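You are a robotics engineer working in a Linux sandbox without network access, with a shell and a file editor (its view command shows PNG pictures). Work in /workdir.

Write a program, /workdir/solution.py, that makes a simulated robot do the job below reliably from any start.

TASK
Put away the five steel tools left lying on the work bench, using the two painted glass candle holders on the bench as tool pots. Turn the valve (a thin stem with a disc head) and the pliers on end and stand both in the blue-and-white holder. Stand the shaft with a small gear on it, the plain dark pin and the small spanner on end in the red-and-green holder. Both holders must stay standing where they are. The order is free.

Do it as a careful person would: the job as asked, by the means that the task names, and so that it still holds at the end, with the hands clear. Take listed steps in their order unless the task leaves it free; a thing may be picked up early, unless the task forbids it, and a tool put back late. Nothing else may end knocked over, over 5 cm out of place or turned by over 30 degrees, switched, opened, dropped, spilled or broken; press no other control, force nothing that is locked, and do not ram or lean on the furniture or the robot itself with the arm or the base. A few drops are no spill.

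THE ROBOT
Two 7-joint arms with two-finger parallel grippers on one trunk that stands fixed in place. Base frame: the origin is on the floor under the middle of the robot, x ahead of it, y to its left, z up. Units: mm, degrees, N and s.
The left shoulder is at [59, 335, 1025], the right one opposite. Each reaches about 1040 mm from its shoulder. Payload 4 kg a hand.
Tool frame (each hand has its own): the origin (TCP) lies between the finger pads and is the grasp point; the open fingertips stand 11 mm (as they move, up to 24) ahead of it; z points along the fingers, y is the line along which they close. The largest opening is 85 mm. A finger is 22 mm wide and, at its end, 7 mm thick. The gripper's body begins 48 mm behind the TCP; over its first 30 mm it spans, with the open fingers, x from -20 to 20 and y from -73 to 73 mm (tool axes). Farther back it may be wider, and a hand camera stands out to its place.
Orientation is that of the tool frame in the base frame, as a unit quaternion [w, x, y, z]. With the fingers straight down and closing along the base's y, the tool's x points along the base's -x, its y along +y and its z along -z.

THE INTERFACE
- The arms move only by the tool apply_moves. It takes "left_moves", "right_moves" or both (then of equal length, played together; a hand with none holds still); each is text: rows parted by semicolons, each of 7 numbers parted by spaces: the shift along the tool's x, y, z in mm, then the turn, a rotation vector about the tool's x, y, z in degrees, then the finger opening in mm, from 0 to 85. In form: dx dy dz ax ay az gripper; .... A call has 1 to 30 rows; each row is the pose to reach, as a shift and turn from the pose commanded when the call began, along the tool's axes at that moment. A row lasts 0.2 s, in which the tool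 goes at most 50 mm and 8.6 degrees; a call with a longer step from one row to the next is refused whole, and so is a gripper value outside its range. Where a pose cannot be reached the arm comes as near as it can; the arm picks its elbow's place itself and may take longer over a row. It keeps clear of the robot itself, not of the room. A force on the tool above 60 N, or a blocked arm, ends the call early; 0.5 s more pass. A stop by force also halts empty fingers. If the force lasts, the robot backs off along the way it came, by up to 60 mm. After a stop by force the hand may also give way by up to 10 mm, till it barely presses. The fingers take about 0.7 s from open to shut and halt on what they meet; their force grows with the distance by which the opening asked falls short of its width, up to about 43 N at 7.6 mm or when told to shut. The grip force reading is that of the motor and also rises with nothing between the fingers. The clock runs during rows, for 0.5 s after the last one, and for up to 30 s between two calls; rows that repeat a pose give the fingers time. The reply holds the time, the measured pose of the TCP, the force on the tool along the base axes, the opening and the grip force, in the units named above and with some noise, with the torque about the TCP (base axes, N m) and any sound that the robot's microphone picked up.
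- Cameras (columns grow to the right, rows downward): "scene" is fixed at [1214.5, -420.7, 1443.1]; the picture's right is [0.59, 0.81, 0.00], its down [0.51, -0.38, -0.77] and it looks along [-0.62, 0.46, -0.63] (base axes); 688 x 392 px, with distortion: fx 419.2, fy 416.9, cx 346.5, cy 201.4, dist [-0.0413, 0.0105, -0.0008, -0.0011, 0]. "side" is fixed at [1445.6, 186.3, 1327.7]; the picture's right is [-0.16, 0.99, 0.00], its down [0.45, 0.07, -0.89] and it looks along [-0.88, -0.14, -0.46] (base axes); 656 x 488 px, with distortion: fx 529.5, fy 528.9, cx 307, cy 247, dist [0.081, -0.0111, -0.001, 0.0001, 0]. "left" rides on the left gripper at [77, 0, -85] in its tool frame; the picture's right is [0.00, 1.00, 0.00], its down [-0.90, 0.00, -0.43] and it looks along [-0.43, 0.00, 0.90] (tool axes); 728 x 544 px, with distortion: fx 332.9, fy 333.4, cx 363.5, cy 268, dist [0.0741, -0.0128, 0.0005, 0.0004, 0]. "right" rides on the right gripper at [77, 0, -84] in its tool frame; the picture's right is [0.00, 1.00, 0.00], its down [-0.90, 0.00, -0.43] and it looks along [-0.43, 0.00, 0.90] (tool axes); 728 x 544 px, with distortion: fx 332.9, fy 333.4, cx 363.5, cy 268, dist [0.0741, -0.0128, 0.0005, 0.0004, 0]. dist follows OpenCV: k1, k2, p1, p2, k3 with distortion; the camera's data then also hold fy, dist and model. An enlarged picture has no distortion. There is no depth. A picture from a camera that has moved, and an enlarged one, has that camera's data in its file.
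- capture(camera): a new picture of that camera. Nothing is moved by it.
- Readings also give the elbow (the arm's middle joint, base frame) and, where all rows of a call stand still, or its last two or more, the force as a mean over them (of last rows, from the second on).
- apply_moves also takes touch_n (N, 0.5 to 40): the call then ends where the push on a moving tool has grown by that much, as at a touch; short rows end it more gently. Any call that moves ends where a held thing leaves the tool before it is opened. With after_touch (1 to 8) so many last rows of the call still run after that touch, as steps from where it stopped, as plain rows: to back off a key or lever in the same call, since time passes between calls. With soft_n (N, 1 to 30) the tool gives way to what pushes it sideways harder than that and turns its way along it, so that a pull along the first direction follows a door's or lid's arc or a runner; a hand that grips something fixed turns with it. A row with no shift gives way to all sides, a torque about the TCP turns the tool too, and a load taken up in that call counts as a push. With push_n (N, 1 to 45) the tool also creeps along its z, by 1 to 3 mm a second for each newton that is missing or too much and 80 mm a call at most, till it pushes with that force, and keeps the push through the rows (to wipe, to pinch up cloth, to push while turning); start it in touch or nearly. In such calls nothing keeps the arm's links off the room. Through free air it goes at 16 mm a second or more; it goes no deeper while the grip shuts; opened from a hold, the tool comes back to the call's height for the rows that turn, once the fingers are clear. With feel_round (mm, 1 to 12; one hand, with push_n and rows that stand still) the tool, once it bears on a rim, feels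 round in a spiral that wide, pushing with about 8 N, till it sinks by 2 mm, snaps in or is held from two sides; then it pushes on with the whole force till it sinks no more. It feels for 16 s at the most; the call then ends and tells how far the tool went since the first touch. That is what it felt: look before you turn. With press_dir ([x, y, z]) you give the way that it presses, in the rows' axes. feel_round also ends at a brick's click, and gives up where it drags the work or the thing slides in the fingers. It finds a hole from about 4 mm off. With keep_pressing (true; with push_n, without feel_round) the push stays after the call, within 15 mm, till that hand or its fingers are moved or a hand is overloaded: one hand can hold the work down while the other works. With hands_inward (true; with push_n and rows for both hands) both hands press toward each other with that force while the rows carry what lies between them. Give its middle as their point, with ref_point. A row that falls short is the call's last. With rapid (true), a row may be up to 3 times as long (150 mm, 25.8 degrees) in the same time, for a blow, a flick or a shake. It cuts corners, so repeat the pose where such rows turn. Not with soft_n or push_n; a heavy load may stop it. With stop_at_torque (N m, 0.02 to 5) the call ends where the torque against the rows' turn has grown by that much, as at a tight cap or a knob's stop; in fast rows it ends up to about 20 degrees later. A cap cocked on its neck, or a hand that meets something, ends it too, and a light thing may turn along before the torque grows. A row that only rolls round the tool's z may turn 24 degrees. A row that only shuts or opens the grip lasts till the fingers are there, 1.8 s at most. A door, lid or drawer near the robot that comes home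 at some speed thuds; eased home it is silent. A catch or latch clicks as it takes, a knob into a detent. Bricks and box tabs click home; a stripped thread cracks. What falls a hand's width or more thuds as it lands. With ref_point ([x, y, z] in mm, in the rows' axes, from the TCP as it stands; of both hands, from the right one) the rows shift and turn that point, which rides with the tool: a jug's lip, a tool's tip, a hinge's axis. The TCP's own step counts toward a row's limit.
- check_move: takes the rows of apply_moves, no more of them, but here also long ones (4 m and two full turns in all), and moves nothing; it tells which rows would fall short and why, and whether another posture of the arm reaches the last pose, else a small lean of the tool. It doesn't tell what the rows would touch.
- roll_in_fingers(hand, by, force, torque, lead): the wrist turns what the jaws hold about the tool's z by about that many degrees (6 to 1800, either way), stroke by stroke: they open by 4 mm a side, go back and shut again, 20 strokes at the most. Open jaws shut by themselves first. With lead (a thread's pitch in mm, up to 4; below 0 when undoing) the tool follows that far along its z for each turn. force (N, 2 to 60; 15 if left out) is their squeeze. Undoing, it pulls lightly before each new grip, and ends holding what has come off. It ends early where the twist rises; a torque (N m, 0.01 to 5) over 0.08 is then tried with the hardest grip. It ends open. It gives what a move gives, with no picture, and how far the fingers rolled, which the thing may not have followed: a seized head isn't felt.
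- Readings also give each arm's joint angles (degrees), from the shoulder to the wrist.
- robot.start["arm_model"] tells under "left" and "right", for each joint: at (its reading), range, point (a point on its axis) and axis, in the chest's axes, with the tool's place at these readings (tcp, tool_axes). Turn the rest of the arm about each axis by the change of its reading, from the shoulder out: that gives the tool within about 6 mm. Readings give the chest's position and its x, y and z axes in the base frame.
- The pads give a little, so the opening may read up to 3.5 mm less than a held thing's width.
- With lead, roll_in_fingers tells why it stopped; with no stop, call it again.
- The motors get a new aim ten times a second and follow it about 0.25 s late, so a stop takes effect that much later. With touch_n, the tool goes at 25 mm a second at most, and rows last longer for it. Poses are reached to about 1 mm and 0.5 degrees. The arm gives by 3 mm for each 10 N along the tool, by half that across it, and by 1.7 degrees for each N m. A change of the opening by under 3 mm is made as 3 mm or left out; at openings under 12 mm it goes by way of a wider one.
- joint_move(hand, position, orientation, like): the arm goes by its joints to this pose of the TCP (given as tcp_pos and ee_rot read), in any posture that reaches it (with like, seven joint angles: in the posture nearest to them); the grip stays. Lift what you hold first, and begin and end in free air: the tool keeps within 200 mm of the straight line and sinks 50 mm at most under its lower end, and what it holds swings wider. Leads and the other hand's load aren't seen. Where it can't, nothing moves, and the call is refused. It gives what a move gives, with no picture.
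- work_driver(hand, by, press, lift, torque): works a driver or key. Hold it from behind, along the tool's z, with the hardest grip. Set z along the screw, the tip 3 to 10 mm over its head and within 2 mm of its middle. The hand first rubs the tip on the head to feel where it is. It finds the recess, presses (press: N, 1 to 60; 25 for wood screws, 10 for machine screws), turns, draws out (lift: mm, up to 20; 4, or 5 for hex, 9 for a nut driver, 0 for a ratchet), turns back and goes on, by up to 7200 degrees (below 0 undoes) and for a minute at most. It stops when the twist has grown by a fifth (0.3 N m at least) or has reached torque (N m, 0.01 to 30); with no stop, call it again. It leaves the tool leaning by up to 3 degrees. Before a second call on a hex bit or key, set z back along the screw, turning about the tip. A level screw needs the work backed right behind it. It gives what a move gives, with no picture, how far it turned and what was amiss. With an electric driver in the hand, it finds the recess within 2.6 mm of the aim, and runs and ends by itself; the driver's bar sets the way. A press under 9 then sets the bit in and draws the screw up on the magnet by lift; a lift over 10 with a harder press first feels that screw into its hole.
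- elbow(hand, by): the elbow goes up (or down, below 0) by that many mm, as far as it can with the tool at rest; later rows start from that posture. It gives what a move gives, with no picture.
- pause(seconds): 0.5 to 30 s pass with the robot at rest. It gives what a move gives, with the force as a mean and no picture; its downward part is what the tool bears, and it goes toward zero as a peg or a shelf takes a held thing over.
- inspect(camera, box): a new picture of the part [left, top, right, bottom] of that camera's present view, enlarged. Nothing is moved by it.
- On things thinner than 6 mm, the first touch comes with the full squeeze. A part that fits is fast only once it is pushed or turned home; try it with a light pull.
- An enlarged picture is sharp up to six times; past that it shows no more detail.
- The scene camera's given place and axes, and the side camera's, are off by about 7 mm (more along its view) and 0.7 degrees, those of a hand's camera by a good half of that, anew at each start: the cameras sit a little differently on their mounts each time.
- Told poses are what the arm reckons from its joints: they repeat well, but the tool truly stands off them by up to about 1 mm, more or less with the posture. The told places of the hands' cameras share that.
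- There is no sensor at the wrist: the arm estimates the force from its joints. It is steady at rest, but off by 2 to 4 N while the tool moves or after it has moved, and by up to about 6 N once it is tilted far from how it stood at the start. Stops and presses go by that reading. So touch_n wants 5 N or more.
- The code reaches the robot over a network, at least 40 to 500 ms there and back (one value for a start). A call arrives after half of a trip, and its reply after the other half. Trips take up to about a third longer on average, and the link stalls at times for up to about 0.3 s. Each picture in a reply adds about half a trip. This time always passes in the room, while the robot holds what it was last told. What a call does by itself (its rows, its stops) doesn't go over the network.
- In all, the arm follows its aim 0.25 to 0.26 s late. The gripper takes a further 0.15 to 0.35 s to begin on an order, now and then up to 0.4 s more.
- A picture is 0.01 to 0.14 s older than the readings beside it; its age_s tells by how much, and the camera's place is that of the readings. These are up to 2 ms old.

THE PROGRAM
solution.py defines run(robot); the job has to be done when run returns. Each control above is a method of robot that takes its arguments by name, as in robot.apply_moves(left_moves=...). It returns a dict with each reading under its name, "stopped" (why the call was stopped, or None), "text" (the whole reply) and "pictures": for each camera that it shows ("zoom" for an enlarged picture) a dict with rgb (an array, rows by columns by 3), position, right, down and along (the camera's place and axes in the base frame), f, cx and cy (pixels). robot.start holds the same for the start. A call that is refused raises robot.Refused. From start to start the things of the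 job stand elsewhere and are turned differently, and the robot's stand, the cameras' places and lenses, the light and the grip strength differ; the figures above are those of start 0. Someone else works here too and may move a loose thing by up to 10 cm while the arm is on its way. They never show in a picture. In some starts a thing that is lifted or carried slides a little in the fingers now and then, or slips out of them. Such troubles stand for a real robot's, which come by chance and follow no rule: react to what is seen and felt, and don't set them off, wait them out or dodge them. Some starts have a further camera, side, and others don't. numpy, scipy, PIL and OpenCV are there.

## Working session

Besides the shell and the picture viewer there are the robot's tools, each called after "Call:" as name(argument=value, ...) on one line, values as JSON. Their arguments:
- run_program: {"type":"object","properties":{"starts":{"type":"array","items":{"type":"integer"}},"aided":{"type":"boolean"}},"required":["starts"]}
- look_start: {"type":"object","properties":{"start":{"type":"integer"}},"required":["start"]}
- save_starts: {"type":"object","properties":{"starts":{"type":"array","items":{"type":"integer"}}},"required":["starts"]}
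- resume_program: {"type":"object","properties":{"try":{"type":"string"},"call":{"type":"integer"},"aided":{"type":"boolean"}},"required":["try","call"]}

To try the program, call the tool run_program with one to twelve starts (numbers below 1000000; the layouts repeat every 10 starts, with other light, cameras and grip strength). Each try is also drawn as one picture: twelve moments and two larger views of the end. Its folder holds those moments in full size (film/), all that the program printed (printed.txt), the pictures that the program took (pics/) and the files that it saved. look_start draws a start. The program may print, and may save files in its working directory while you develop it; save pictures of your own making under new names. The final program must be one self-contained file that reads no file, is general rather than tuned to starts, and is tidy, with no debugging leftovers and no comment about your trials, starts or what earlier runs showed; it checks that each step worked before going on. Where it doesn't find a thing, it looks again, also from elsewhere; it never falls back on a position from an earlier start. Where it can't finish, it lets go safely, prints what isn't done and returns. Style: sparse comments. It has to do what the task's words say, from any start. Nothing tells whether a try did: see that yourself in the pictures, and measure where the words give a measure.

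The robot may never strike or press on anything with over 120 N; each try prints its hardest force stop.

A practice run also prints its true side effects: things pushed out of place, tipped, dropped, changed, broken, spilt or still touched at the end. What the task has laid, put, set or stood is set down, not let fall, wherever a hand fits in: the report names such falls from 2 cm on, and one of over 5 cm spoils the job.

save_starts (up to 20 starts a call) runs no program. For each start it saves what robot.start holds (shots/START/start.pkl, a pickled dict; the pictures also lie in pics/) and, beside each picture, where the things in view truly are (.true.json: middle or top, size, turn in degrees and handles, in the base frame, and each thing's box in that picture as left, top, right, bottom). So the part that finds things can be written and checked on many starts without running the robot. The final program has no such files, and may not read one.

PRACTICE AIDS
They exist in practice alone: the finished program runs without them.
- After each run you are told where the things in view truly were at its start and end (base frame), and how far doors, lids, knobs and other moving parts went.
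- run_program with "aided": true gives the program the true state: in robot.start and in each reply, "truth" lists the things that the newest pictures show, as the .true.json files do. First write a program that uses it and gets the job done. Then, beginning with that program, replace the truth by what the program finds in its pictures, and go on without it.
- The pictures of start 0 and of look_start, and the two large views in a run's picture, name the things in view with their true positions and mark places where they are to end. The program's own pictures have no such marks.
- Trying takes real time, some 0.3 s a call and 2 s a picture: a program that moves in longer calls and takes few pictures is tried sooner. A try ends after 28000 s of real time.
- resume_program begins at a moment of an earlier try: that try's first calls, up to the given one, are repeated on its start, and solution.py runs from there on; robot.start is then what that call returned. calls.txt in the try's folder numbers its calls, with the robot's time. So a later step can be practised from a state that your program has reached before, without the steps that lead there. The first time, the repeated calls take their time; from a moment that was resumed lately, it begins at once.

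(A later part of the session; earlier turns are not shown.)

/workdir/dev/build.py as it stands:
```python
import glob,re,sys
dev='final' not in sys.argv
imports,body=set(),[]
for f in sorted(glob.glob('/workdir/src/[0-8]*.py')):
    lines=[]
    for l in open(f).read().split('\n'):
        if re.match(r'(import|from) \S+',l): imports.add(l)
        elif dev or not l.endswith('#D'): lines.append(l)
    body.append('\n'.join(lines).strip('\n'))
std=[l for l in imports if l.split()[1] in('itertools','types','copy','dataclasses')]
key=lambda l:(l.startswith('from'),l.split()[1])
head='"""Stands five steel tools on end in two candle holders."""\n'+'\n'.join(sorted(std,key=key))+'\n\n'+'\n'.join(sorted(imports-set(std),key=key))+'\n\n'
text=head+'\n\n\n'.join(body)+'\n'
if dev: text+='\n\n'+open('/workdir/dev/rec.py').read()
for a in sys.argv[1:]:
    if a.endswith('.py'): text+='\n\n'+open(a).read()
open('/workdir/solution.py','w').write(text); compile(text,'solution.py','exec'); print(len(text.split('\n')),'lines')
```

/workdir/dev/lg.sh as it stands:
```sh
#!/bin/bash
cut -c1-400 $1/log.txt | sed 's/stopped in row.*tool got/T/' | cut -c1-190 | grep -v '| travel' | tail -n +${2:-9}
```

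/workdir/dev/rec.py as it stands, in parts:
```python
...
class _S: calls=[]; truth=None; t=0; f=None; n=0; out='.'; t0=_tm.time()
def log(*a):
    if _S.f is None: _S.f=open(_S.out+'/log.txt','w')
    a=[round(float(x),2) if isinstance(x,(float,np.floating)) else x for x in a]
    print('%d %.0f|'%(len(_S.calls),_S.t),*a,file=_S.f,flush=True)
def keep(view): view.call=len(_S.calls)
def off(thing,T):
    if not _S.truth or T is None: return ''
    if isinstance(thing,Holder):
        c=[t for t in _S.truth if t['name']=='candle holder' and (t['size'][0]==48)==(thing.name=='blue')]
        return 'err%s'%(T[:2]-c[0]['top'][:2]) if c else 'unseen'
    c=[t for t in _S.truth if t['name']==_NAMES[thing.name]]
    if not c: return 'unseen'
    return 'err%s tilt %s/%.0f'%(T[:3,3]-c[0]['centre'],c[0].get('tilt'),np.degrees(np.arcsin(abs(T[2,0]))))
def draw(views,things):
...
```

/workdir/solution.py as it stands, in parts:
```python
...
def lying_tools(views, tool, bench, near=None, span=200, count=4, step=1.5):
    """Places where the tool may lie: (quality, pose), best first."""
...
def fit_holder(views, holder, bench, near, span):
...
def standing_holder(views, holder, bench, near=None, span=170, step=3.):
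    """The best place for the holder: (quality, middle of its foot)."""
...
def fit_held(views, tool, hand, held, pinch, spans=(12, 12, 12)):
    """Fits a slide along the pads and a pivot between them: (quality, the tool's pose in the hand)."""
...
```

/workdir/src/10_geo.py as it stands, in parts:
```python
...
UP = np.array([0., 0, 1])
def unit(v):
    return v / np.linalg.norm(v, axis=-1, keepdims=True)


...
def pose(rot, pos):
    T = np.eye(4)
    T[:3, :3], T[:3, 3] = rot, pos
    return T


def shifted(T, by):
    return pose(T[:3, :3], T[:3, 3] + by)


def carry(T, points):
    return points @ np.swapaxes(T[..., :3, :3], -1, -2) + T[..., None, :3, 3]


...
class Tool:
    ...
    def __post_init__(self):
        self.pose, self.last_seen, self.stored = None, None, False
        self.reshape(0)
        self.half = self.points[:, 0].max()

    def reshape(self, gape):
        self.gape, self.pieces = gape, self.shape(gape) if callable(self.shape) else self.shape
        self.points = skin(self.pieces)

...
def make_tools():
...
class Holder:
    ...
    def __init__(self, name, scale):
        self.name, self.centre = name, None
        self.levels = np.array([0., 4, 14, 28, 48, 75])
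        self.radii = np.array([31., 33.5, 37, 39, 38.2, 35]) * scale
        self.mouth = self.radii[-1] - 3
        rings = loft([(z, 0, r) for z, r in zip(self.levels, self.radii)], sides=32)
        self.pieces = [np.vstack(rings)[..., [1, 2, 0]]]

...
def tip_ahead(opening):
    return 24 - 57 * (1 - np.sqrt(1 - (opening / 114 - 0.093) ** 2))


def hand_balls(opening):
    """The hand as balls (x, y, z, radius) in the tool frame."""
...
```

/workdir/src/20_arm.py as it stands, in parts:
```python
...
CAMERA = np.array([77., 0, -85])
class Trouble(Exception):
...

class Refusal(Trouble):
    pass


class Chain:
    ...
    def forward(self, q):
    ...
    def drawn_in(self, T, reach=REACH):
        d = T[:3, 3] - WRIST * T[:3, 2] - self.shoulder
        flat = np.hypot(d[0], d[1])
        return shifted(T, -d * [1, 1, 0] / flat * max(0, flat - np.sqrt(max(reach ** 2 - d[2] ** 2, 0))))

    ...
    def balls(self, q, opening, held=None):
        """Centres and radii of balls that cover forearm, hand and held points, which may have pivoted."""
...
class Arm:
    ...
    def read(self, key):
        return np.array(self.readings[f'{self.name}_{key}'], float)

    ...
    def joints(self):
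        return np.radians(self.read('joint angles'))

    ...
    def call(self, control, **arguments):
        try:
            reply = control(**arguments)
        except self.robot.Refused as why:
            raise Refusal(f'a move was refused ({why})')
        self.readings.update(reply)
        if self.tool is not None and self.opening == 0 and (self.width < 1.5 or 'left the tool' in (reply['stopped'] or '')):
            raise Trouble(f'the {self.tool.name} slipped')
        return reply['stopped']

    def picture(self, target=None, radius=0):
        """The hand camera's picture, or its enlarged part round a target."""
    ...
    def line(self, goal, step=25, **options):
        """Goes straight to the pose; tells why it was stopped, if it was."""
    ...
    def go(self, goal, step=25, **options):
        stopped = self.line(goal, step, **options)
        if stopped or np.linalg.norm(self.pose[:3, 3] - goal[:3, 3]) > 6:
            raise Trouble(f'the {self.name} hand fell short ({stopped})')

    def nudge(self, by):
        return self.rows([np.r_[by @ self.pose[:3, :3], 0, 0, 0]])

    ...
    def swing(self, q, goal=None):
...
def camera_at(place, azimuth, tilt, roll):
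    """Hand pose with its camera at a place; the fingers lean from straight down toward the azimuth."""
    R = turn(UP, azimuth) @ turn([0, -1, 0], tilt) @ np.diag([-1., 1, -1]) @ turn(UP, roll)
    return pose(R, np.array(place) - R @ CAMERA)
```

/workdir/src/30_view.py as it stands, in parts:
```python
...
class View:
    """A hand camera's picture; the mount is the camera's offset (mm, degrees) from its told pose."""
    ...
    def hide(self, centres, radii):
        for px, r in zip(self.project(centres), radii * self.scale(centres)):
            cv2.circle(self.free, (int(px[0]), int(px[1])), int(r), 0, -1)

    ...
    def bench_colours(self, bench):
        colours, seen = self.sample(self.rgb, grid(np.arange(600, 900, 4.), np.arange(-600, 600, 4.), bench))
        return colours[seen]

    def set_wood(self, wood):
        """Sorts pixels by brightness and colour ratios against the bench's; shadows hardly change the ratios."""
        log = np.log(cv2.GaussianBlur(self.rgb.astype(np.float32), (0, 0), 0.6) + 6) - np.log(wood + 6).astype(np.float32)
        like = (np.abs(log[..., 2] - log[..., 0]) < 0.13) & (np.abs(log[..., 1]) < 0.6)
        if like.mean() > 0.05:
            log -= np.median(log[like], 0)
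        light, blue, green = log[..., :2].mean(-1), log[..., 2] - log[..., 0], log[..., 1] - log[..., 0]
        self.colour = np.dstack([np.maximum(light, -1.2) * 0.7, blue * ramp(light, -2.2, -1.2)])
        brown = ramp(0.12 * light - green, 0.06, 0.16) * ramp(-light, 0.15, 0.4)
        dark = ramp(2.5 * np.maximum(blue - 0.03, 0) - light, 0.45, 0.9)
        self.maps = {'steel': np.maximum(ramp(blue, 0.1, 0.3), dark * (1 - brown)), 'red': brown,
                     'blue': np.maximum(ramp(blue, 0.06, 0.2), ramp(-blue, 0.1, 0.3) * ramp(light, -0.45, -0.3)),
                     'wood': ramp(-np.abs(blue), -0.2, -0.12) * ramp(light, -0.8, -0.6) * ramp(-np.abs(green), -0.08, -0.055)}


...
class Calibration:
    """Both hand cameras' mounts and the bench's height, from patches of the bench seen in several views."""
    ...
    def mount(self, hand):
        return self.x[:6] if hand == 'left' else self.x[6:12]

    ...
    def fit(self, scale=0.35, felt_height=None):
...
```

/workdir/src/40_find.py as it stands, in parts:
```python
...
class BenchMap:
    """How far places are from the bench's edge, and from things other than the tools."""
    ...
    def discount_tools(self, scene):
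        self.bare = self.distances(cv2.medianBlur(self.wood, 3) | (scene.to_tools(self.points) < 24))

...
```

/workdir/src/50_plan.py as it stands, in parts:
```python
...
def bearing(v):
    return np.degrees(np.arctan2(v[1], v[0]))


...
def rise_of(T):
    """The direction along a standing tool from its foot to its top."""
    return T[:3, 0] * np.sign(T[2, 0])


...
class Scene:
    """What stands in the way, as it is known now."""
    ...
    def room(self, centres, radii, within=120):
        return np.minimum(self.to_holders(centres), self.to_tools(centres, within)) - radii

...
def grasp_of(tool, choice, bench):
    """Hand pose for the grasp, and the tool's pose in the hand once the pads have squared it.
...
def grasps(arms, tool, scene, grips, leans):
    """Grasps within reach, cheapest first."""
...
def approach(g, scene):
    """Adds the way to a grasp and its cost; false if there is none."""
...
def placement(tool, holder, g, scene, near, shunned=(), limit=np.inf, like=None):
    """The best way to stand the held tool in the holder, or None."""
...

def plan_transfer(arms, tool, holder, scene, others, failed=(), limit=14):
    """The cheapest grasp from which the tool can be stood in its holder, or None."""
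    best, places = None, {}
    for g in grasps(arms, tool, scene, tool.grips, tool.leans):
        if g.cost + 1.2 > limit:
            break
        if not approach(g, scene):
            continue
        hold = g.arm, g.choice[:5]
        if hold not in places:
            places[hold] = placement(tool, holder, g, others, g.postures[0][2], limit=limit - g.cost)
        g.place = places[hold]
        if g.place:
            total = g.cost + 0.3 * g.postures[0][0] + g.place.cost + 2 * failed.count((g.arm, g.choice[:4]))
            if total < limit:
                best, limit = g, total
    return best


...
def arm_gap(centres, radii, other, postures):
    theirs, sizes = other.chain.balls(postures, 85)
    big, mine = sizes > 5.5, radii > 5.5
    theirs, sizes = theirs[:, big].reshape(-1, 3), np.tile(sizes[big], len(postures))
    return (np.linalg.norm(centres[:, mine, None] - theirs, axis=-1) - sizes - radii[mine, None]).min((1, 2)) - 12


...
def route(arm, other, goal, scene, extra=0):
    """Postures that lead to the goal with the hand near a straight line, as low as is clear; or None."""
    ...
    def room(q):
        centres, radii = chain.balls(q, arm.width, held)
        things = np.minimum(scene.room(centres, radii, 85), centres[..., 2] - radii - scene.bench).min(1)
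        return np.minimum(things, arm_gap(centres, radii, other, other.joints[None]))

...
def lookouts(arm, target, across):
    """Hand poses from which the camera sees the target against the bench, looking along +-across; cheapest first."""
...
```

```bash
cd /workdir && cp src/60_job.py dev/old_60_job.py && python3 - <<'EOF'
import re
p='src/20_arm.py'; s=open(p).read()
s=s.replace('''class Refusal(Trouble):
    pass
''','''class Refusal(Trouble):
    """A move that could not be begun."""
''')
s=s.replace('''            raise Trouble(f'the {self.tool.name} slipped')
''','''            log('SLIP', self.width, self.pose[:3, 3], reply['stopped'])  #D
            tool, self.tool = self.tool, None
            tool.last_seen = self.pose[:3, 3]
            raise Trouble(f'the {tool.name} slipped')
''')
open(p,'w').write(s)
p='src/10_geo.py'; s=open(p).read()
s=s.replace("self.pose, self.last_seen, self.stored = None, None, False","self.pose, self.last_seen, self.stored, self.failed = None, None, False, []")
s=s.replace("self.name, self.centre = name, None","self.name, self.centre, self.seen = name, None, False")
open(p,'w').write(s)
p='src/50_plan.py'; s=open(p).read()
s=s.replace("def plan_transfer(arms, tool, holder, scene, others, failed=(), limit=14):","def plan_transfer(arms, tool, holder, scene, others, limit=14):")
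s=s.replace("2 * failed.count(","2 * tool.failed.count(")
open(p,'w').write(s)
EOF
cat > src/60_job.py <<'EOF'
import itertools

import numpy as np

# Camera place, azimuth, tilt and roll for the left hand; mirrored for the right.
OWN_SIDE = [((440, 340, 1150), -5, 18, 0), ((690, 270, 1160), -20, 14, -90), ((560, 300, 1200), 0, 26, 180)]
MIDDLE = ((660, 70, 1160), -25, 22, 180)
PARKED = ((500, 400, 1200), 0, 25, 180)


def station(arm, place, azimuth, tilt, roll):
    return camera_at(np.multiply(place, [1, arm.side, 1]), azimuth * arm.side, tilt, roll * arm.side)


def shift_between(tool, a, b):
    return np.linalg.norm(carry(a, tool.points) - carry(b, tool.points), axis=1).max()


class Job:
    def __init__(self, robot):
        readings = dict(robot.start)
        self.arms = [Arm(robot, name, readings) for name in ('left', 'right')]
        self.holders = {'red': Holder('red', 1.05), 'blue': Holder('blue', 1)}
        self.tools = make_tools()
        self.calibration, self.bench_map, self.felt, self.wood = None, None, False, {}

    @property
    def bench(self):
        return self.calibration.x[12]

    def other(self, arm):
        return self.arms[arm is self.arms[0]]

    def scene(self, without=None):
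        return Scene(self.bench, self.holders.values(), [t for t in self.tools if t is not without])

    def contents(self, holder):
        return [t for t in self.tools if t.stored and t.holder == holder.name]

    def look(self, arm, target=None, radius=0):
        view = View(arm.picture(target, radius), arm.name, arm.mount)
        fingers = hand_balls(arm.width)
        fingers = fingers[(fingers[:, 2] > -95) & (fingers[:, 0] < 30)]
        view.hide(carry(arm.pose, fingers[:, :3]), fingers[:, 3] + 3)
        other = self.other(arm)
        centres, radii = other.chain.balls(other.joints[None], other.width)
        centres = carry(other.pose @ np.linalg.inv(other.chain.forward(other.joints[None])[0][0]), centres[0])
        ahead = (centres - view.pos) @ view.rot[:, 2] > 60
        view.hide(centres[ahead], radii[ahead] + 3)
        if self.wood:
            view.set_wood(self.wood[arm.name])
        keep(view)  #D
        return view

    def travel(self, arm, goal, postures=None):
        postures = postures or arm.chain.postures([goal], arm.joints)
        for (_, q, _), extra in itertools.product(postures[:4], (0, 2)):
            way = route(arm, self.other(arm), q, self.scene(), extra) if self.calibration else [q]
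            if way is None:
                continue
            log('travel', arm.name, len(way), np.degrees(q).round(), goal[:3, 3].round())  #D
            try:
                for step in way[:-1]:
                    arm.swing(step)
                return arm.swing(q, goal)
            except Refusal:
                continue
        raise Refusal(f'no clear way for the {arm.name} arm')

    def park(self, arm):
        goal = station(arm, *PARKED)
        if np.abs(arm.pose - goal).max() > 3:
            self.travel(arm, goal)

    def views_from(self, arm, spots):
        for spot in spots:
            try:
                self.travel(arm, station(arm, *spot))
            except Refusal:
                continue
            yield self.look(arm)

    def survey(self):
        views = [view for arm in self.arms for view in self.views_from(arm, OWN_SIDE)]
        for arm in self.arms:
            views += self.views_from(arm, [MIDDLE])
            self.park(arm)
        self.calibration = Calibration(views)
        for arm in self.arms:
            arm.mount = self.calibration.mount(arm.name)
            self.wood[arm.name] = np.median(np.vstack([v.bench_colours(self.bench) for v in views if v.hand == arm.name]), 0)
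        for view in views:
            view.set_wood(self.wood[view.hand])
        log('bench', self.bench, self.calibration.x)  #D
        self.bench_map = BenchMap(views, self.bench)
        for holder in self.holders.values():
            self.spot_holder(views, holder)
        self.spot(views, self.tools)
        self.bench_map.discount_tools(self.scene())

    def spot_holder(self, views, holder):
        """Finds a holder, where it was or else anywhere; what stands in it goes along."""
        quality, centre = (0, None) if holder.centre is None else fit_holder(views, holder, self.bench, holder.centre, 12)
        holder.seen = quality > 0.22
        if not holder.seen:
            log('holder lost', quality)  #D
            quality, centre = standing_holder(views, holder, self.bench)
            holder.seen = quality > 0.3
        log('holder', holder.name, quality, centre, off(holder, centre))  #D
        if holder.seen:
            for tool in self.contents(holder):
                tool.pose = shifted(tool.pose, centre - holder.centre)
            holder.centre = centre
        return holder.seen

    def spot(self, views, tools, near=None, span=0, margin=0):
        """Finds lying tools; no two things share a place."""
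        found = []
        for tool in tools:
            tool.pose = None
            for gape in sorted(tool.gapes, key=lambda gape: abs(gape - tool.gape)):
                tool.reshape(gape)
                places = lying_tools(views, tool, self.bench, self.bench_map, near, span)
                found += [(quality, tool, gape, T) for quality, T in places]
                if places and places[0][0] > 0.6:
                    break
            tool.reshape(0)
        for quality, tool, gape, T in sorted(found, key=lambda f: -f[0]):
            if tool.pose is None and quality > tool.least + margin:
                tool.reshape(gape)
                if np.mean(self.scene().room(carry(T, tool.points), 0) < 4) < 0.2:
                    tool.pose, tool.last_seen = T, T[:3, 3]
                    log('spot', tool.name, quality, T[:3, 3], round(bearing(T[:, 0]), 1), gape, off(tool, T))  #D
        return all(tool.pose is not None for tool in tools)

    def viewpoints(self, near):
        """Ever more views: from where the hands are, from over the place, from all round."""
        views = [self.look(arm) for arm in self.arms]
        yield views
        near = (720, 0) if near is None else near
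        first, second = sorted(self.arms, key=lambda arm: -arm.side * near[1])
        place = (np.clip(near[0] - 40, 520, 720), np.clip(first.side * near[1], 60, 520), self.bench + 350)
        for arm, spots in ((first, [(place, -20 * (place[1] < 200), 22, 180), *OWN_SIDE, MIDDLE]), (second, [MIDDLE, *OWN_SIDE])):
            self.park(self.other(arm))
            for view in self.views_from(arm, spots):
                views.append(view)
                yield views

    def search(self, tool):
        for views in self.viewpoints(tool.last_seen):
            if self.spot(views, [tool], margin=0.1 if len(views) < 5 else 0):
                return
        raise Trouble(f'the {tool.name} was not found')

    def feel_bench(self, arm, g):
        """Lowers the fingertips onto the bench and off it again; gives the height at which they touched."""
        tips = np.array([[x, y, tip_ahead(arm.width)] for x in (-11, 11) for y in (-arm.width / 2 - 7, arm.width / 2 + 7)])
        touched = arm.line(shifted(g.pose, -10 * UP), step=1, touch_n=7)
        height = carry(arm.pose, tips)[:, 2].min()
        log('touch', round(height, 2), touched, arm.read('contact_force'))  #D
        arm.nudge(3 * UP)
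        if not touched or height > self.bench + (2.5 if self.felt else 8):
            raise Trouble('the fingers did not come down on the bench')
        if not self.felt:
            before, self.felt = self.bench, True
            self.calibration.fit(felt_height=height - 0.3)
            for a in self.arms:
                a.mount = self.calibration.mount(a.name)
            for holder in self.scene().holders:
                holder.centre[2] += self.bench - before
            for tool in self.scene().tools:
                tool.pose[2, 3] += self.bench - before
        return height

    def aim(self, tool, g, span):
        """Looks at the tool from where the hand is, and moves the grasp to the place seen."""
        before = tool.pose
        if self.spot([self.look(g.arm)], [tool], before[:3, 3], span) and tool.symmetric and tool.pose[:3, 0] @ before[:3, 0] < 0:
            tool.pose = tool.pose @ np.diag([-1., -1, 1, 1])
        if tool.pose is None or shift_between(tool, tool.pose, before) > 9:
            raise Trouble(f'the {tool.name} is not where it was')
        fresh = grasp_of(tool, g.choice, self.bench)
        g.pose, g.held = fresh.pose, fresh.held

    def pick(self, tool, g):
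        arm = g.arm
        self.park(self.other(arm))
        self.travel(arm, g.look, g.postures)
        self.aim(tool, g, 120)
        arm.fingers(g.opening)
        arm.go(shifted(g.pose, 12 * UP), touch_n=12)
        height = self.feel_bench(arm, g)
        self.aim(tool, g, 90)
        arm.go(shifted(g.pose, (height - self.bench) * UP))
        arm.fingers(0)
        log('grip', arm.width, g.width, arm.read('finger_force'), arm.read('contact_force'), arm.pose[:3, 3] - g.pose[:3, 3])  #D
        tool.pose = None
        if abs(arm.width - g.width) > 4:
            raise Trouble(f'the fingers missed the {tool.name}')
        tool.reshape(0)
        arm.tool, arm.held = tool, g.held
        arm.go(arm.chain.drawn_in(shifted(g.pose, 60 * UP)), step=15)

    def post(self, observer, arm, p, target):
        """Brings the free hand to where it sees across the other's pads."""
        busy = np.vstack([arm.joints, p.postures[0][1], p.postures[0][2]])
        options = []
        for cost, T in lookouts(observer, target, unit(p.pose[:3, 1] * [1, 1, 0]))[:60]:
            for strain, q, _ in observer.chain.postures([T], observer.joints)[:1]:
                centres, radii = observer.chain.balls(q[None], 85)
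                if arm_gap(centres, radii, arm, busy)[0] > 45 and self.scene().room(centres, radii).min() > 50:
                    options.append((cost + 0.25 * strain, T, q))
            if len(options) > 7:
                break
        for cost, T, q in sorted(options, key=lambda o: o[0]):
            log('post', round(cost, 1), (target - carry(T, CAMERA[None])[0]).round(), p.pose[:3, 1])  #D
            try:
                return self.travel(observer, T, [(0, q, q)])
            except Refusal:
                continue

    def find_holder_below(self, arm, holder, view):
        """Gives how far the holder stands from where it was thought to be."""
        before, own = holder.centre, self.look(arm)
        if not (self.spot_holder([own, view], holder) or self.spot_holder([own, self.look(self.other(arm))], holder)):
            raise Trouble(f'the {holder.name} holder is not where it was')
        return np.linalg.norm(holder.centre - before)

    def measure(self, g, holder):
        """Updates the holder's place and the way the tool sits in the fingers; gives by how much they changed."""
        arm, tool, before = g.arm, g.arm.tool, g.held
        view = self.look(self.other(arm), (arm.pose[:3, 3] + holder.centre + 20 * UP) / 2, 150)
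        moved = self.find_holder_below(arm, holder, view)
        quality, held = fit_held(view, tool, arm.pose, g.held, g.pinch)
        log('in hand', quality, off(tool, arm.pose @ g.held), off(tool, arm.pose @ held))  #D
        draw([view], [(tool.pieces, arm.pose @ held), (holder.pieces, pose(np.eye(3), holder.centre))])  #D
        if quality > 0.3:
            arm.held = g.held = held
        return moved + shift_between(tool, g.held, before)

    def stand(self, tool, g):
        arm, holder, p, shunned = g.arm, self.holders[tool.holder], g.place, []
        observer = self.other(arm)
        self.travel(arm, p.stage, p.postures)
        self.post(observer, arm, p, holder.centre + 110 * UP)
        self.measure(g, holder)
        for _ in range(6):
            p = placement(tool, holder, g, self.scene(), arm.joints, shunned, like=p.pose)
            if p is None:
                break
            up = rise_of(p.tool_pose)
            log('place', round(p.cost, 1), 'lean', np.degrees(np.arccos(up[2])).round(), 'dir', bearing(up).round(), p.foot - holder.centre)  #D
            if np.abs(p.postures[0][1] - arm.joints).max() > 0.5 or np.linalg.norm(arm.pose[:2, 3] - p.stage[:2, 3]) > 50:
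                self.travel(arm, p.stage, p.postures)
            arm.go(p.way[0], touch_n=12)
            if self.measure(g, holder) > 4:
                continue
            (arm.line(p.way[1], step=5, touch_n=8) or arm.line(p.way[2], step=2, touch_n=8)
             or arm.line(shifted(p.pose, -2.5 * up), step=1, touch_n=5))
            height = arm.pose[2, 3] - p.pose[2, 3]
            log('floor', round(height, 1), arm.read('contact_force'), arm.width)  #D
            if height < 12 and self.find_holder_below(arm, holder, self.look(observer, holder.centre + 70 * UP, 110)) < 6:
                log('down', off(tool, p.tool_pose))  #D
                return self.release(arm, p, holder)
            shunned.append(p.foot)
            arm.go(p.way[0], step=8)
            arm.go(p.stage)
            self.measure(g, holder)
        raise Trouble(f'the {tool.name} did not go into its holder')

    def release(self, arm, p, holder):
        tool, arm.tool = arm.tool, None
        tool.pose, tool.last_seen, tool.stored = p.tool_pose, holder.centre, True
        arm.fingers(p.release)
        arm.go(p.away, step=8)
        arm.go(arm.chain.drawn_in(shifted(p.away, 50 * UP)))
        arm.fingers(85)
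        views = [self.look(a, holder.centre + 80 * UP, 110) for a in self.arms]
        draw(views, [(t.pieces, t.pose) for t in self.contents(holder)])  #D
        log('stood', [(t.name, off(t, t.pose)) for t in self.contents(holder)], off(holder, holder.centre))  #D
        stash('stood', views=views, holder=holder, tools=self.contents(holder), bench=self.bench)  #D

    def resting_places(self, arm, tool, held, near):
        return resting_places(arm, tool, held, self.holders[tool.holder], self.scene(tool), self.bench_map, near)

    def lay_down(self, arm):
        self.park(self.other(arm))
        for T, (above, down), postures in self.resting_places(arm, arm.tool, arm.held, arm.joints):
            try:
                self.travel(arm, above, postures)
            except Refusal:
                continue
            arm.line(shifted(down, 8 * UP), step=5, touch_n=8) or arm.line(shifted(down, -8 * UP), step=1, touch_n=6)
            log('laid', T[:3, 3], round(bearing(T[:, 0])), arm.pose[2, 3] - down[2, 3])  #D
            arm.tool.last_seen, arm.tool = T[:3, 3], None
            return self.clear(arm)
        raise Trouble(f'no place to lay down the {arm.tool.name}')

    def move_handier(self, tool):
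        """Takes the tool by its middle and lays it where it can be taken by its end."""
        grips = [(end, x, width, 0) for end in (1, -1) for x, width in tool.middle_grips]
        scene = self.scene()
        for g in grasps(self.arms, tool, scene, grips, (15, 0, 30, 45, 56)):
            if tool.failed.count((g.arm, g.choice[:4])) < 2 and approach(g, scene):
                if next(self.resting_places(g.arm, tool, g.held, g.postures[0][2]), None):
                    log('RELAY', tool.name, g.arm.name, g.choice)  #D
                    tool.failed.append((g.arm, g.choice[:4]))
                    self.pick(tool, g)
                    return self.lay_down(g.arm)
        tool.pose = None
        raise Trouble(f'no way to take the {tool.name}')

    def clear(self, arm):
        """Lifts the hand, and what it holds, over the holders; an empty hand opens."""
        if arm.tool is None and arm.opening == 0:
            arm.fingers(arm.width + 16)
        rise = self.bench + 130 - arm.pose[2, 3]
        if arm.tool is not None:
            rise = max(rise, self.bench + 100 - carry(arm.pose @ arm.held, arm.tool.points)[:, 2].min())
        if rise > 0:
            arm.line(arm.chain.drawn_in(shifted(arm.pose, rise * UP)), step=12)
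        if arm.tool is None and arm.opening < 85:
            arm.fingers(85)

    def free_hands(self):
        for arm in self.arms:
            self.clear(arm)
        for arm in self.arms:
            if arm.tool is not None:
                self.lay_down(arm)

    def put_away(self, tool):
        holder = self.holders[tool.holder]
        self.free_hands()
        if not holder.seen and not any(self.spot_holder(views, holder) for views in self.viewpoints(holder.centre)):
            raise Trouble(f'the {holder.name} holder was not found')
        if tool.pose is None:
            self.search(tool)
        g = plan_transfer(self.arms, tool, holder, self.scene(), self.scene(tool))
        if g is None:
            return self.move_handier(tool)
        log('PLAN', tool.name, g.arm.name, g.choice, round(g.cost, 1), round(g.place.cost, 1))  #D
        tool.failed.append((g.arm, g.choice[:4]))
        self.pick(tool, g)
        self.stand(tool, g)


def attempt(step, *arguments):
    """Gives what went wrong, or None."""
    try:
        step(*arguments)
    except Trouble as why:
        log('TROUBLE', why)  #D
        return why


def run(robot):
    job = Job(robot)
    if attempt(job.survey) and attempt(job.survey):
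        print('Nothing is put away: the bench was not found.')
        return
    troubles = {}
    for tool in job.tools * 2:
        for _ in range(4):
            if not tool.stored:
                troubles[tool] = attempt(job.put_away, tool)
    attempt(job.free_hands)
    for arm in job.arms:
        attempt(job.park, arm)
    for tool in job.tools:
        if not tool.stored:
            print(f'The {tool.name} is not in its holder: {troubles[tool]}.')
EOF
cat >> dev/rec.py <<'EOF'
def stash(tag,**k):
    if _S.out!='.': return
    d={}
    for n,v in k.items():
        if n=='views': v=[{a:b for a,b in x.__dict__.items() if a not in('colour','maps')} for x in v]
        elif n=='holder': v=(v.name,v.centre.copy())
        elif n=='tools': v=[(t.name,t.pose.copy()) for t in v]
        d[n]=v
    d['truth']=_S.truth
    _pk.dump(d,open('%s%03d.pkl'%(tag,len(_S.calls)),'wb'))
EOF
sed -i 's/        self.maps = {/        self.wood = wood  #D\n        self.maps = {/' src/30_view.py
python3 dev/build.py && python3 -m pyflakes solution.py 2>&1 | head
```

```text
1406 lines
python3.13: No module named pyflakes
```

Call:
run_program(starts=[0,3,7,4], aided=true)

```text
start 0: the program ran to its end; ended at 1346 s after 457 calls; force stops 0; side effects: pliers on the floor; picture: runs/008_start0/film.png
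truly, at the start (base frame, mm): engine valve middle [822.0, 153.0, 810.0], turned 32.0 degrees; candle holder top [706.0, 33.0, 806.0], turned 123.0 degrees; pinion shaft middle [714.0, 300.0, 812.0], turned -90.0 degrees; candle holder top [834.0, -175.0, 806.0], turned -142.0 degrees; steel drift pin middle [783.0, -300.0, 805.0], turned -90.0 degrees; old spanner middle [721.0, -200.0, 802.0], turned -90.0 degrees; pair of pliers middle [752.0, 423.0, 804.0], turned -90.0 degrees; painted candle holder middle [706.0, 33.0, 837.0], turned -175.0 degrees; pliers handle middle [738.0, 415.0, 805.0], turned to -0.0 degrees (shut 0.0, open 28.0)
truly, at the end (base frame, mm): engine valve middle [699.0, 36.0, 860.0], turned 177.0 degrees; candle holder top [706.0, 33.0, 806.0], turned 123.0 degrees; pinion shaft middle [812.0, -176.0, 862.0], turned 9.0 degrees; candle holder top [832.0, -175.0, 806.0], turned -139.0 degrees; steel drift pin middle [853.0, -189.0, 853.0], turned 53.0 degrees; old spanner middle [849.0, -154.0, 855.0], turned 141.0 degrees; pair of pliers middle [483.0, 175.0, 4.0], turned -39.0 degrees
truly, parts that move: pliers handle turns from 0 (shut) to 28 (open) degrees: -0 at the start, -0 to 0.2 on the way, -0 at the end; brown fob key ring turns from -120 (shut) to 120 (open) degrees: -0.1 at the start, -0.1 to -0.1 on the way, -0.1 at the end; brown fob rivet slides from 0 (shut) to 3 (open) mm: 0 at the start, 0 to 0 on the way, 0 at the end; tag drawer slides from 0 (shut) to 320 (open) mm: 0 at the start, 0 to 0 on the way, 0 at the end; burnisher switch turns from 0 (shut) to 60 (open) degrees: 0 at the start, 0 to 0 on the way, 0 at the end; burnishing wheel turns from 0 (shut) to 360 (open) degrees: -0 at the start, -0 to -0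 on the way, -0 at the end; strap drawer slides from 0 (shut) to 320 (open) mm: 0 at the start, 0 to 0 on the way, -0 at the end; tool drawer slides from 0 (shut) to 320 (open) mm: 0 at the start, 0 to 0 on the way, 0 at the end
The pliers is not in its holder: the pliers was not found.

start 3: the program ran to its end; ended at 552 s after 248 calls; force stops 0; side effects: none; picture: runs/008_start3/film.png
truly, at the start (base frame, mm): engine valve middle [772.0, 154.0, 810.0], turned 32.0 degrees; candle holder top [642.0, 28.0, 806.0], turned -87.0 degrees; pinion shaft middle [664.0, 300.0, 812.0], turned -90.0 degrees; candle holder top [794.0, -161.0, 806.0], turned 53.0 degrees; steel drift pin middle [733.0, -300.0, 805.0], turned -90.0 degrees; old spanner middle [671.0, -200.0, 802.0], turned -90.0 degrees; pair of pliers middle [702.0, 423.0, 804.0], turned -90.0 degrees; painted candle holder middle [642.0, 28.0, 837.0], turned -25.0 degrees; pliers handle middle [688.0, 415.0, 805.0], turned to -0.0 degrees (shut 0.0, open 28.0); painted candle holder middle [794.0, -161.0, 837.0], turned 122.0 degrees; corded bracelet middle [900.0, -140.0, 808.0], turned -90.0 degrees; leather strap middle [865.0, -350.0, 802.0], turned -92.0 degrees
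truly, at the end (base frame, mm): engine valve middle [633.0, 31.0, 860.0], turned 160.0 degrees; candle holder top [642.0, 27.0, 806.0], turned -86.0 degrees; pinion shaft middle [775.0, -161.0, 862.0], turned 87.0 degrees; candle holder top [795.0, -157.0, 806.0], turned 48.0 degrees; steel drift pin middle [818.0, -169.0, 853.0], turned 73.0 degrees; old spanner middle [798.0, -159.0, 844.0], turned 120.0 degrees; pair of pliers middle [668.0, 18.0, 883.0], turned -115.0 degrees
truly, parts that move: pliers handle turns from 0 (shut) to 28 (open) degrees: -0 at the start, -0 to -0 on the way, 0 at the end; brown fob key ring turns from -120 (shut) to 120 (open) degrees: -0.1 at the start, -0.1 to -0.1 on the way, -0.1 at the end; burnisher switch turns from 0 (shut) to 60 (open) degrees: 0 at the start, 0 to 0 on the way, 0 at the end; press lever turns from 0 (shut) to 63 (open) degrees: -0 at the start, -0 to -0 on the way, -0 at the end; strap drawer slides from 0 (shut) to 320 (open) mm: 0 at the start, 0 to 0 on the way, 0 at the end; teal fob key ring turns from -120 (shut) to 120 (open) degrees: -0.1 at the start, -0.1 to -0.1 on the way, -0.1 at the end; brown fob rivet slides from 0 (shut) to 3 (open) mm: 0 at the start, 0 to 0 on the way, 0 at the end; press ram slides from 0 (shut) to 30 (open) mm: 0 at the start, 0 to 0 on the way, 0 at the end

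start 7: the program ran to its end; ended at 570 s after 265 calls; force stops 0; side effects: none; picture: runs/008_start7/film.png
truly, at the start (base frame, mm): engine valve middle [722.0, 54.0, 810.0], turned 32.0 degrees; candle holder top [721.0, -152.0, 806.0], turned -88.0 degrees; pinion shaft middle [614.0, 200.0, 812.0], turned -90.0 degrees; candle holder top [750.0, -298.0, 806.0], turned 32.0 degrees; steel drift pin middle [683.0, -400.0, 805.0], turned -90.0 degrees; old spanner middle [621.0, -300.0, 802.0], turned -90.0 degrees; pair of pliers middle [652.0, 324.0, 804.0], turned -90.0 degrees; pliers handle middle [638.0, 315.0, 805.0], turned to -0.0 degrees (shut 0.0, open 28.0)
truly, at the end (base frame, mm): engine valve middle [714.0, -152.0, 860.0], turned 178.0 degrees; candle holder top [721.0, -152.0, 806.0], turned -88.0 degrees; pinion shaft middle [729.0, -300.0, 862.0], turned 117.0 degrees; candle holder top [749.0, -298.0, 806.0], turned 33.0 degrees; steel drift pin middle [757.0, -292.0, 844.0], turned 145.0 degrees; old spanner middle [746.0, -301.0, 844.0], turned 28.0 degrees; pair of pliers middle [757.0, -158.0, 873.0], turned -105.0 degrees; painted candle holder middle [749.0, -298.0, 837.0], turned 102.0 degrees; pliers handle middle [760.0, -168.0, 860.0], turned to 1.1 degrees (shut 0.0, open 28.0); painted candle holder middle [721.0, -152.0, 837.0], turned -26.0 degrees
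truly, parts that move: pliers handle turns from 0 (shut) to 28 (open) degrees: -0 at the start, -0 to 1.1 on the way, 1.1 at the end; tag drawer slides from 0 (shut) to 320 (open) mm: 0 at the start, 0 to 0 on the way, 0 at the end; press lever turns from 0 (shut) to 63 (open) degrees: -0 at the start, -0 to -0 on the way, -0 at the end; burnishing wheel turns from 0 (shut) to 360 (open) degrees: -0 at the start, -0 to -0 on the way, -0 at the end; press ram slides from 0 (shut) to 30 (open) mm: 0 at the start, 0 to 0 on the way, 0 at the end; brown fob key ring turns from -120 (shut) to 120 (open) degrees: -0.1 at the start, -0.1 to -0.1 on the way, -0.1 at the end; brown fob rivet slides from 0 (shut) to 3 (open) mm: 0 at the start, 0 to 0 on the way, 0 at the end; teal fob key ring turns from -120 (shut) to 120 (open) degrees: -0.1 at the start, -0.1 to -0.1 on the way, -0.1 at the end

start 4: the program ran to its end; ended at 596 s after 279 calls; force stops 0; side effects: none; picture: runs/008_start4/film.png
truly, at the start (base frame, mm): engine valve middle [772.0, 104.0, 810.0], turned 32.0 degrees; candle holder top [634.0, -25.0, 806.0], turned 169.0 degrees; pinion shaft middle [664.0, 250.0, 812.0], turned -90.0 degrees; candle holder top [797.0, -91.0, 806.0], turned -87.0 degrees; steel drift pin middle [733.0, -350.0, 805.0], turned -90.0 degrees; old spanner middle [671.0, -250.0, 802.0], turned -90.0 degrees; pair of pliers middle [702.0, 373.0, 804.0], turned -90.0 degrees; painted candle holder middle [634.0, -25.0, 837.0], turned -129.0 degrees; pliers handle middle [688.0, 365.0, 805.0], turned to -0.0 degrees (shut 0.0, open 28.0)
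truly, at the end (base frame, mm): engine valve middle [626.0, -23.0, 860.0], turned 178.0 degrees; candle holder top [634.0, -25.0, 806.0], turned 169.0 degrees; pinion shaft middle [777.0, -94.0, 862.0], turned 97.0 degrees; candle holder top [797.0, -91.0, 806.0], turned -86.0 degrees; steel drift pin middle [816.0, -106.0, 853.0], turned 56.0 degrees; old spanner middle [815.0, -73.0, 855.0], turned 134.0 degrees; pair of pliers middle [664.0, -44.0, 875.0], turned 64.0 degrees
truly, parts that move: pliers handle turns from 0 (shut) to 28 (open) degrees: -0 at the start, -0 to 0.8 on the way, 0.8 at the end; tag drawer slides from 0 (shut) to 320 (open) mm: 0 at the start, 0 to 0 on the way, 0 at the end; brown fob key ring turns from -120 (shut) to 120 (open) degrees: -0.1 at the start, -0.1 to -0.1 on the way, -0.1 at the end; press lever turns from 0 (shut) to 63 (open) degrees: -0 at the start, -0 to -0 on the way, -0 at the end; burnishing wheel turns from 0 (shut) to 360 (open) degrees: -0 at the start, -0 to -0 on the way, -0 at the end; burnisher switch turns from 0 (shut) to 60 (open) degrees: 0 at the start, 0 to 0 on the way, 0 at the end; teal fob key ring turns from -120 (shut) to 120 (open) degrees: -0.1 at the start, -0.1 to -0.1 on the way, -0.1 at the end; teal fob rivet slides from 0 (shut) to 3 (open) mm: 0 at the start, 0 to 0 on the way, 0 at the end
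```

```bash
cd /workdir && dev/lg.sh runs/008_start0 | cut -c1-170 | head -150
```

```text
18 38| spot valve 0.7 [820.7 153.8 812.6] 91.7 0 err[-1.3  0.8  2.6] tilt 82/8
18 38| spot gear shaft 0.61 [712.2 299.4 813.9] -0.4 0 err[-1.8 -0.6  1.9] tilt 90/0
18 38| PLAN spanner right (1, -33, 23.6, 45, 1, 0, 0) 0.7 0.6
21 63| spot spanner 0.88 [ 719.1 -199.1  804.4] -0.0 0 err[-1.9  0.9  2.4] tilt 90/0
24 74| touch 800.65 T [ 0.1 -1.9  0.1]
26 74| spot spanner 0.67 [ 721.3 -198.9  802.4] -0.4 0 err[0.3 1.1 0.4] tilt 90/0
28 77| grip 24.1 23.6 43.1 [ 0.9 -0.4 -0.9] [-0.2  0.8  1.1]
32 87| post 2.9 [ 184. -184. -150.] [-0.7  0.7 -0. ]
37 94| holder red 0.74 [ 832.8 -175.8  800.4] err[-1.2 -0.8]
37 94| held [ 1.1 -0.4 -3.6] 0.45 0.63
37 94| held [ -2.3 -15.9 -62.2] 0.03 0.53
37 94| held [ -3.1 -12.2 -39.4] 0.03 0.51
37 94| held [ 1.5 -4.7 -6.7] 0.41 0.5
37 94| held [ 1.1 -0.4 -3.6] 0.45 0.63
37 94| held [ -0.3 -12.4  18.7] -0.0 0.53
37 94| held [ -0.6 -12.4  48.2] 0.09 0.6
37 94| held [ -6.7 -14.3  63.6] 0.29 0.61
37 94| in hand 0.45 err[-1.8 -1.9  3. ] tilt 5/82 err[-0.7 -0.9  1.7] tilt 5/86
37 94| place 0.6 lean 8.0 dir 45.0 [14.1 14.1  6.3]
40 97| holder red 0.7 [ 833.7 -175.3  800.4] err[-0.3 -0.3]
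40 97| held [-0.1 -1.8 -0.2] 0.38 0.66
40 97| held [ 20.7 -13.3 -70.2] 0.16 0.86
40 97| held [ -0.9 -15.5 -40. ] 0.01 0.49
40 97| held [-6.6 -6.7 -5.7] 0.35 0.57
40 97| held [-0.1 -1.8 -0.2] 0.38 0.66
40 97| held [ -1.2 -16.9  23.1] 0.08 0.58
40 97| held [ 0.4 -3.5 40.7] 0.07 0.66
40 97| held [-2.2 11.2 52.2] 0.12 0.71
40 97| in hand 0.38 err[-0.3 -0.3  0.6] tilt 9/82 err[-1.4 -1.4  0.9] tilt 9/83
43 106| floor 1.0 [ 0.6 -0.9  1.3] 23.5
45 106| holder red 0.69 [ 832.9 -175.8  800.4] err[-1.1 -0.8]
45 106| down err[-0.2 -0.8  0.2] tilt 9/82
51 112| stood [('spanner', 'err[-0.2 -0.8  0.2] tilt 10/82')] err[-1.1 -0.8]
51 112| PLAN pin right (1, -37, 9, 35, 1, 0, 0) 0.0 1.3
58 128| spot pin 0.85 [ 782.4 -299.3  805. ] 0.1 0 err[-0.6  0.7 -0. ] tilt 90/0
61 138| touch 800.38 T [ 0.4 -0.8  1. ]
63 139| spot pin 0.75 [ 782.  -299.4  805. ] -0.3 0 err[-1.   0.6 -0. ] tilt 90/0
65 142| grip 9.6 9 42.8 [0.7 0.2 0.2] [-0.6 -0.   0.3]
71 158| post 5.4 [  67. -251. -150.] [ 0.6  0.8 -0. ]
76 166| holder red 0.7 [ 833.5 -174.6  800.4] err[-0.5  0.4]
76 166| held [-0.4 -1.1  1.2] 0.65 0.66
76 166| in hand 0.65 err[1.4 0.1 1.4] tilt 10/81 err[-0.1  1.1  2.1] tilt 10/80
76 166| place 1.2 lean 8.0 dir -35.0 [ 14.7 -10.3   6.7]
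79 168| holder red 0.71 [ 833.5 -174.7  800.4] err[-0.5  0.3]
79 168| held [0.5 0.4 0.3] 0.83 0.67
79 168| in hand 0.83 err[-0.4  0.5  2.2] tilt 9/82 err[-0.3  0.5  1.7] tilt 9/81
82 176| floor 2.1 [ 1.2 -2.2  3.3] 9.3
84 176| holder red 0.77 [ 834.1 -175.   800.4] err[0.1 0. ]
84 176| down err[-1.1  0.1  1. ] tilt 9/82
90 184| stood [('spanner', 'err[0.9 0.  0.2] tilt 10/82'), ('pin', 'err[-1.1  0.1  0. ] tilt 10/82')] err[0.1 0. ]
90 184| PLAN gear shaft left (1, -40, 9, 35, 1, 0, 0) 0.0 1.8
96 205| spot gear shaft 0.78 [713.  299.3 811.9] -0.0 0 err[-1.  -0.7 -0.1] tilt 90/0
99 215| touch 800.09 T [ 1.1 -0.4  0.6]
101 216| spot gear shaft 0.74 [776.9 354.9 811.9] 28.9 0 err[-1.1 -2.1 -0.1] tilt 90/0
101 216| TROUBLE the gear shaft is not where it was
103 221| PLAN gear shaft left (1, -40, 9, 45, 1, 0, 0) 0.7 1.9
105 225| spot gear shaft 0.76 [777.4 355.9 811.9] 28.6 0 err[-0.6 -1.1 -0.1] tilt 90/0
108 236| touch 799.94 T [ 2.1  0.  -0.4]
110 237| spot gear shaft 0.55 [777.  357.  811.9] 26.7 0 err[-1.  -0.  -0.1] tilt 90/0
112 240| grip 9.3 9 42.5 [ 2.3 -0.7 -0.2] [-0.   0.4  0. ]
113 241| STOP apply_moves stopped in row 4 (left hand): the held thing left the tool; the commanded pose is now the measured one
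113 241| SLIP 0.0 [733.1 335.  884.8] stopped in row 4 (left hand): the held thing left the tool; the commanded pose is now the measured one
113 241| TROUBLE the gear shaft slipped
118 246| spot gear shaft 0.75 [759.8 372.8 811.9] 23.3 0 err[-0.2 -0.2 -0.1] tilt 90/0
118 246| PLAN gear shaft left (1, -40, 9, 25, 1, 0, 0) 1.4 1.8
120 252| spot gear shaft 0.66 [759.7 372.7 811.9] 23.0 0 err[-0.3 -0.3 -0.1] tilt 90/0
123 263| touch 800.1 T [ 1.7 -0.4 -0.2]
125 264| spot gear shaft 0.48 [759.7 372.4 811.9] 23.4 0 err[-0.3 -0.6 -0.1] tilt 90/0
127 267| grip 8.7 9 43.3 [ 1.9 -0.2 -0.6] [ 0.2  0.1 -0.3]
129 271| STOP joint_move stopped (left hand): the held thing left the tool; the commanded pose is now the measured one
129 271| SOUND heard: thud
129 271| SLIP 0.0 [725.2 278.6 922.6] stopped (left hand): the held thing left the tool; the commanded pose is now the measured one
129 271| TROUBLE the gear shaft slipped
145 301| spot gear shaft 0.45 [ 961.2 -321.1  811.9] -50.3 0 err[  74.2 -549.1    0.9] tilt 90/0
145 301| PLAN gear shaft right (1, -40, 9, 35, 1, 22, 6) 9.2 1.4
152 321| TROUBLE the gear shaft is not where it was
153 322| PLAN valve left (-1, 32, 6, 35, 1, 14, 0) 4.3 0.8
158 335| spot valve 0.74 [821.9 152.7 810.6] 91.7 0 err[-0.1 -0.3  0.6] tilt 82/8
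161 346| touch 799.95 T [ 0.6 -0.7  0.1]
163 347| spot valve 0.67 [822.2 153.3 810.6] 91.7 0 err[0.2 0.3 0.6] tilt 82/8
165 350| grip 6.1 6 40.8 [ 1.6 -0.4 -1.1] [ 0.2 -0.2  0.1]
169 361| post 2.9 [  67.  251. -150.] [0.3 1.  0. ]
174 370| holder blue 0.56 [706.8  33.1 800.4] err[0.8 0.1]
174 370| held [-0.4 -0.8 -1.7] 0.73 0.86
174 370| in hand 0.73 err[-1.5  0.3  3.1] tilt 179/90 err[ 0.2 -0.1  2.8] tilt 179/88
174 370| place 0.4 lean 0.0 dir 0.0 [-7.7  2.1  6. ]
177 372| holder blue 0.58 [706.9  32.9 800.4] err[ 0.9 -0.1]
177 372| held [-1.3 -0.5  0.9] 0.89 0.86
177 372| in hand 0.89 err[0.6 0.1 2.6] tilt 179/90 err[0.6 0.1 1.3] tilt 179/89
180 381| floor 2.3 [ 1.3 -1.5  0.6] 6.1
182 381| holder blue 0.51 [706.1  33.3 800.4] err[0.1 0.3]
182 381| down err[-0.9  0.1  0.4] tilt 180/90
188 388| stood [('valve', 'err[ 0.1 -0.9  0.4] tilt 180/90')] err[0.1 0.3]
188 388| PLAN pliers left (-1, 12, 31, 0, 1, 0, 0) 3.0 4.4
199 422| spot pliers 0.81 [751.5 419.9 804.4] 0.3 0 err[-0.5 -3.1  0.4] tilt 89/0
202 434| touch 800.11 T [ 0.7 -0.3 -0.1]
204 434| spot pliers 0.6 [751.3 420.2 804.4] 0.8 0 err[-0.7 -2.8  0.4] tilt 89/0
206 437| grip 30.7 31 42.8 [ 0.4 -0.9 -2.1] [-0.2 -0.7  0.2]
209 446| STOP joint_move stopped (left hand): the held thing left the tool; the commanded pose is now the measured one
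209 446| SOUND heard: thud
209 446| SLIP 0.0 [721.5 228.5 952.9] stopped (left hand): the held thing left the tool; the commanded pose is now the measured one
209 446| TROUBLE the pliers slipped
213 449| spot pliers 0.82 [804.4 338.7 804.4] 39.7 0 err[-2.6  3.7  0.4] tilt 89/0
213 449| RELAY pliers left (1, -42, 19.4, 15, 1, 0, 0)
218 464| spot pliers 0.82 [805.1 337.9 804.4] 39.8 0 err[-1.9  2.9  0.4] tilt 89/0
221 476| touch 800.16 T [ 0.1 -0.8  0.5]
223 477| spot pliers 0.71 [806.  338.6 804.4] 39.5 0 err[-1.   3.6  0.4] tilt 89/0
225 480| grip 19.7 19.4 42.6 [ 1.  -1.6 -0.5] [ 0.9  0.3 -0.3]
226 482| STOP apply_moves stopped in row 5 (left hand): the held thing left the tool; the commanded pose is now the measured one
226 482| SLIP 0.0 [771.4 311.  885.2] stopped in row 5 (left hand): the held thing left the tool; the commanded pose is now the measured one
226 482| TROUBLE the pliers slipped
231 486| spot pliers 0.85 [797.8 340.1 804.4] 30.7 0 err[-1.2  3.1  0.4] tilt 89/0
231 486| RELAY pliers left (1, -42, 19.4, 15, 1, 0, 0)
233 490| spot pliers 0.84 [797.7 340.2 804.4] 30.6 0 err[-1.3  3.2  0.4] tilt 89/0
236 501| touch 800.01 T [ 0.4 -0.7  0.4]
238 502| spot pliers 0.73 [799.  340.5 804.4] 30.5 0 err[0.  3.5 0.4] tilt 89/0
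240 505| grip 19.7 19.4 42.0 [ 0.4  0.9 -0.2] [-0.   0.3 -0.5]
246 519| laid [675.  200.  804.4] 90 -0.52
252 526| spot pliers 0.79 [675.3 198.8 804.4] 90.1 0 err[-3.7  0.8  0.4] tilt 89/0
252 526| PLAN pliers left (-1, 12, 31, 7, 1, 0, 0) 0.0 4.5
258 549| spot pliers 0.74 [674.3 197.3 804.4] 90.3 0 err[-4.7 -0.7  0.4] tilt 89/0
261 561| touch 800.15 T [ 1.  -0.8  0.9]
263 562| spot pliers 0.54 [674.  197.5 804.4] 90.6 0 err[-5.  -0.5  0.4] tilt 89/0
265 568| grip 31.3 31 43.2 [ 2.3 -0.9  0.9] [ 0.5 -0.4 -0.5]
268 575| STOP joint_move stopped (left hand): the held thing left the tool; the commanded pose is now the measured one
268 575| SOUND heard: thud
268 575| SLIP 0.0 [681.1 142.4 977.4] stopped (left hand): the held thing left the tool; the commanded pose is now the measured one
268 575| TROUBLE the pliers slipped
269 577| SOUND heard: thud
281 601| spot gear shaft 0.52 [886.4 227.5 811.9] 53.2 0 err[-0.6 -0.5  0.9] tilt 90/0
281 601| PLAN gear shaft left (1, -40, 9, 45, 1, -7, 0) 3.3 2.1
289 626| spot gear shaft 0.73 [887.7 226.7 811.9] 52.2 0 err[ 0.7 -1.3  0.9] tilt 90/0
292 636| touch 799.78 T [1.4 0.6 0.2]
294 637| spot gear shaft 0.52 [886.4 226.4 811.9] -129.7 0 err[-0.6 -1.6  0.9] tilt 90/0
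296 640| grip 8.7 9 42.9 [ 1.3  0.  -0.9] [ 0.  -0.3 -0.5]
302 656| post 3.3 [ 130.  225. -150.] [0.2 1.  0. ]
307 664| holder red 0.72 [ 833.5 -175.1  800.4] err[-0.5 -0.1]
307 664| held [2.4 1.  0. ] 0.48 0.7
307 664| in hand 0.48 err[-1.   0.1  0.9] tilt 9/81 err[ 0.3 -0.1 -1.4] tilt 9/81
307 664| place 1.4 lean 8.0 dir -175.0 [-12.   -1.    6.6]
310 667| holder red 0.69 [ 833.4 -175.5  800.4] err[-0.6 -0.5]
310 667| held [-0.6 -0.2  0. ] 0.63 0.69
310 667| in hand 0.63 err[-0.1 -0.4 -1.7] tilt 8/82 err[-0.3 -0.3 -1.2] tilt 8/82
313 675| floor -1.6 [ 2.1 -0.5 -0.2] 8.7
315 675| holder red 0.75 [ 831.6 -175.   800.4] err[-0.4  0. ]
315 675| down err[0.2 0.1 0.8] tilt 9/82
321 682| stood [('spanner', 'err[ 1.4 -2.   0.2] tilt 10/82'), ('pin', 'err[-1.6  0.1  0. ] tilt 10/82'), ('gear shaft', 'err[ 1.2 -0.9  0.8] tilt 11/82')] err[-0.4  0. ]
363 876| TROUBLE the pliers was not found
377 945| spot pliers 0.4 [ 966.3 -316.1  804.4] 124.0 0 err[ 483.3 -491.1  800.4] tilt 89/0
377 945| TROUBLE no way to take the pliers
```

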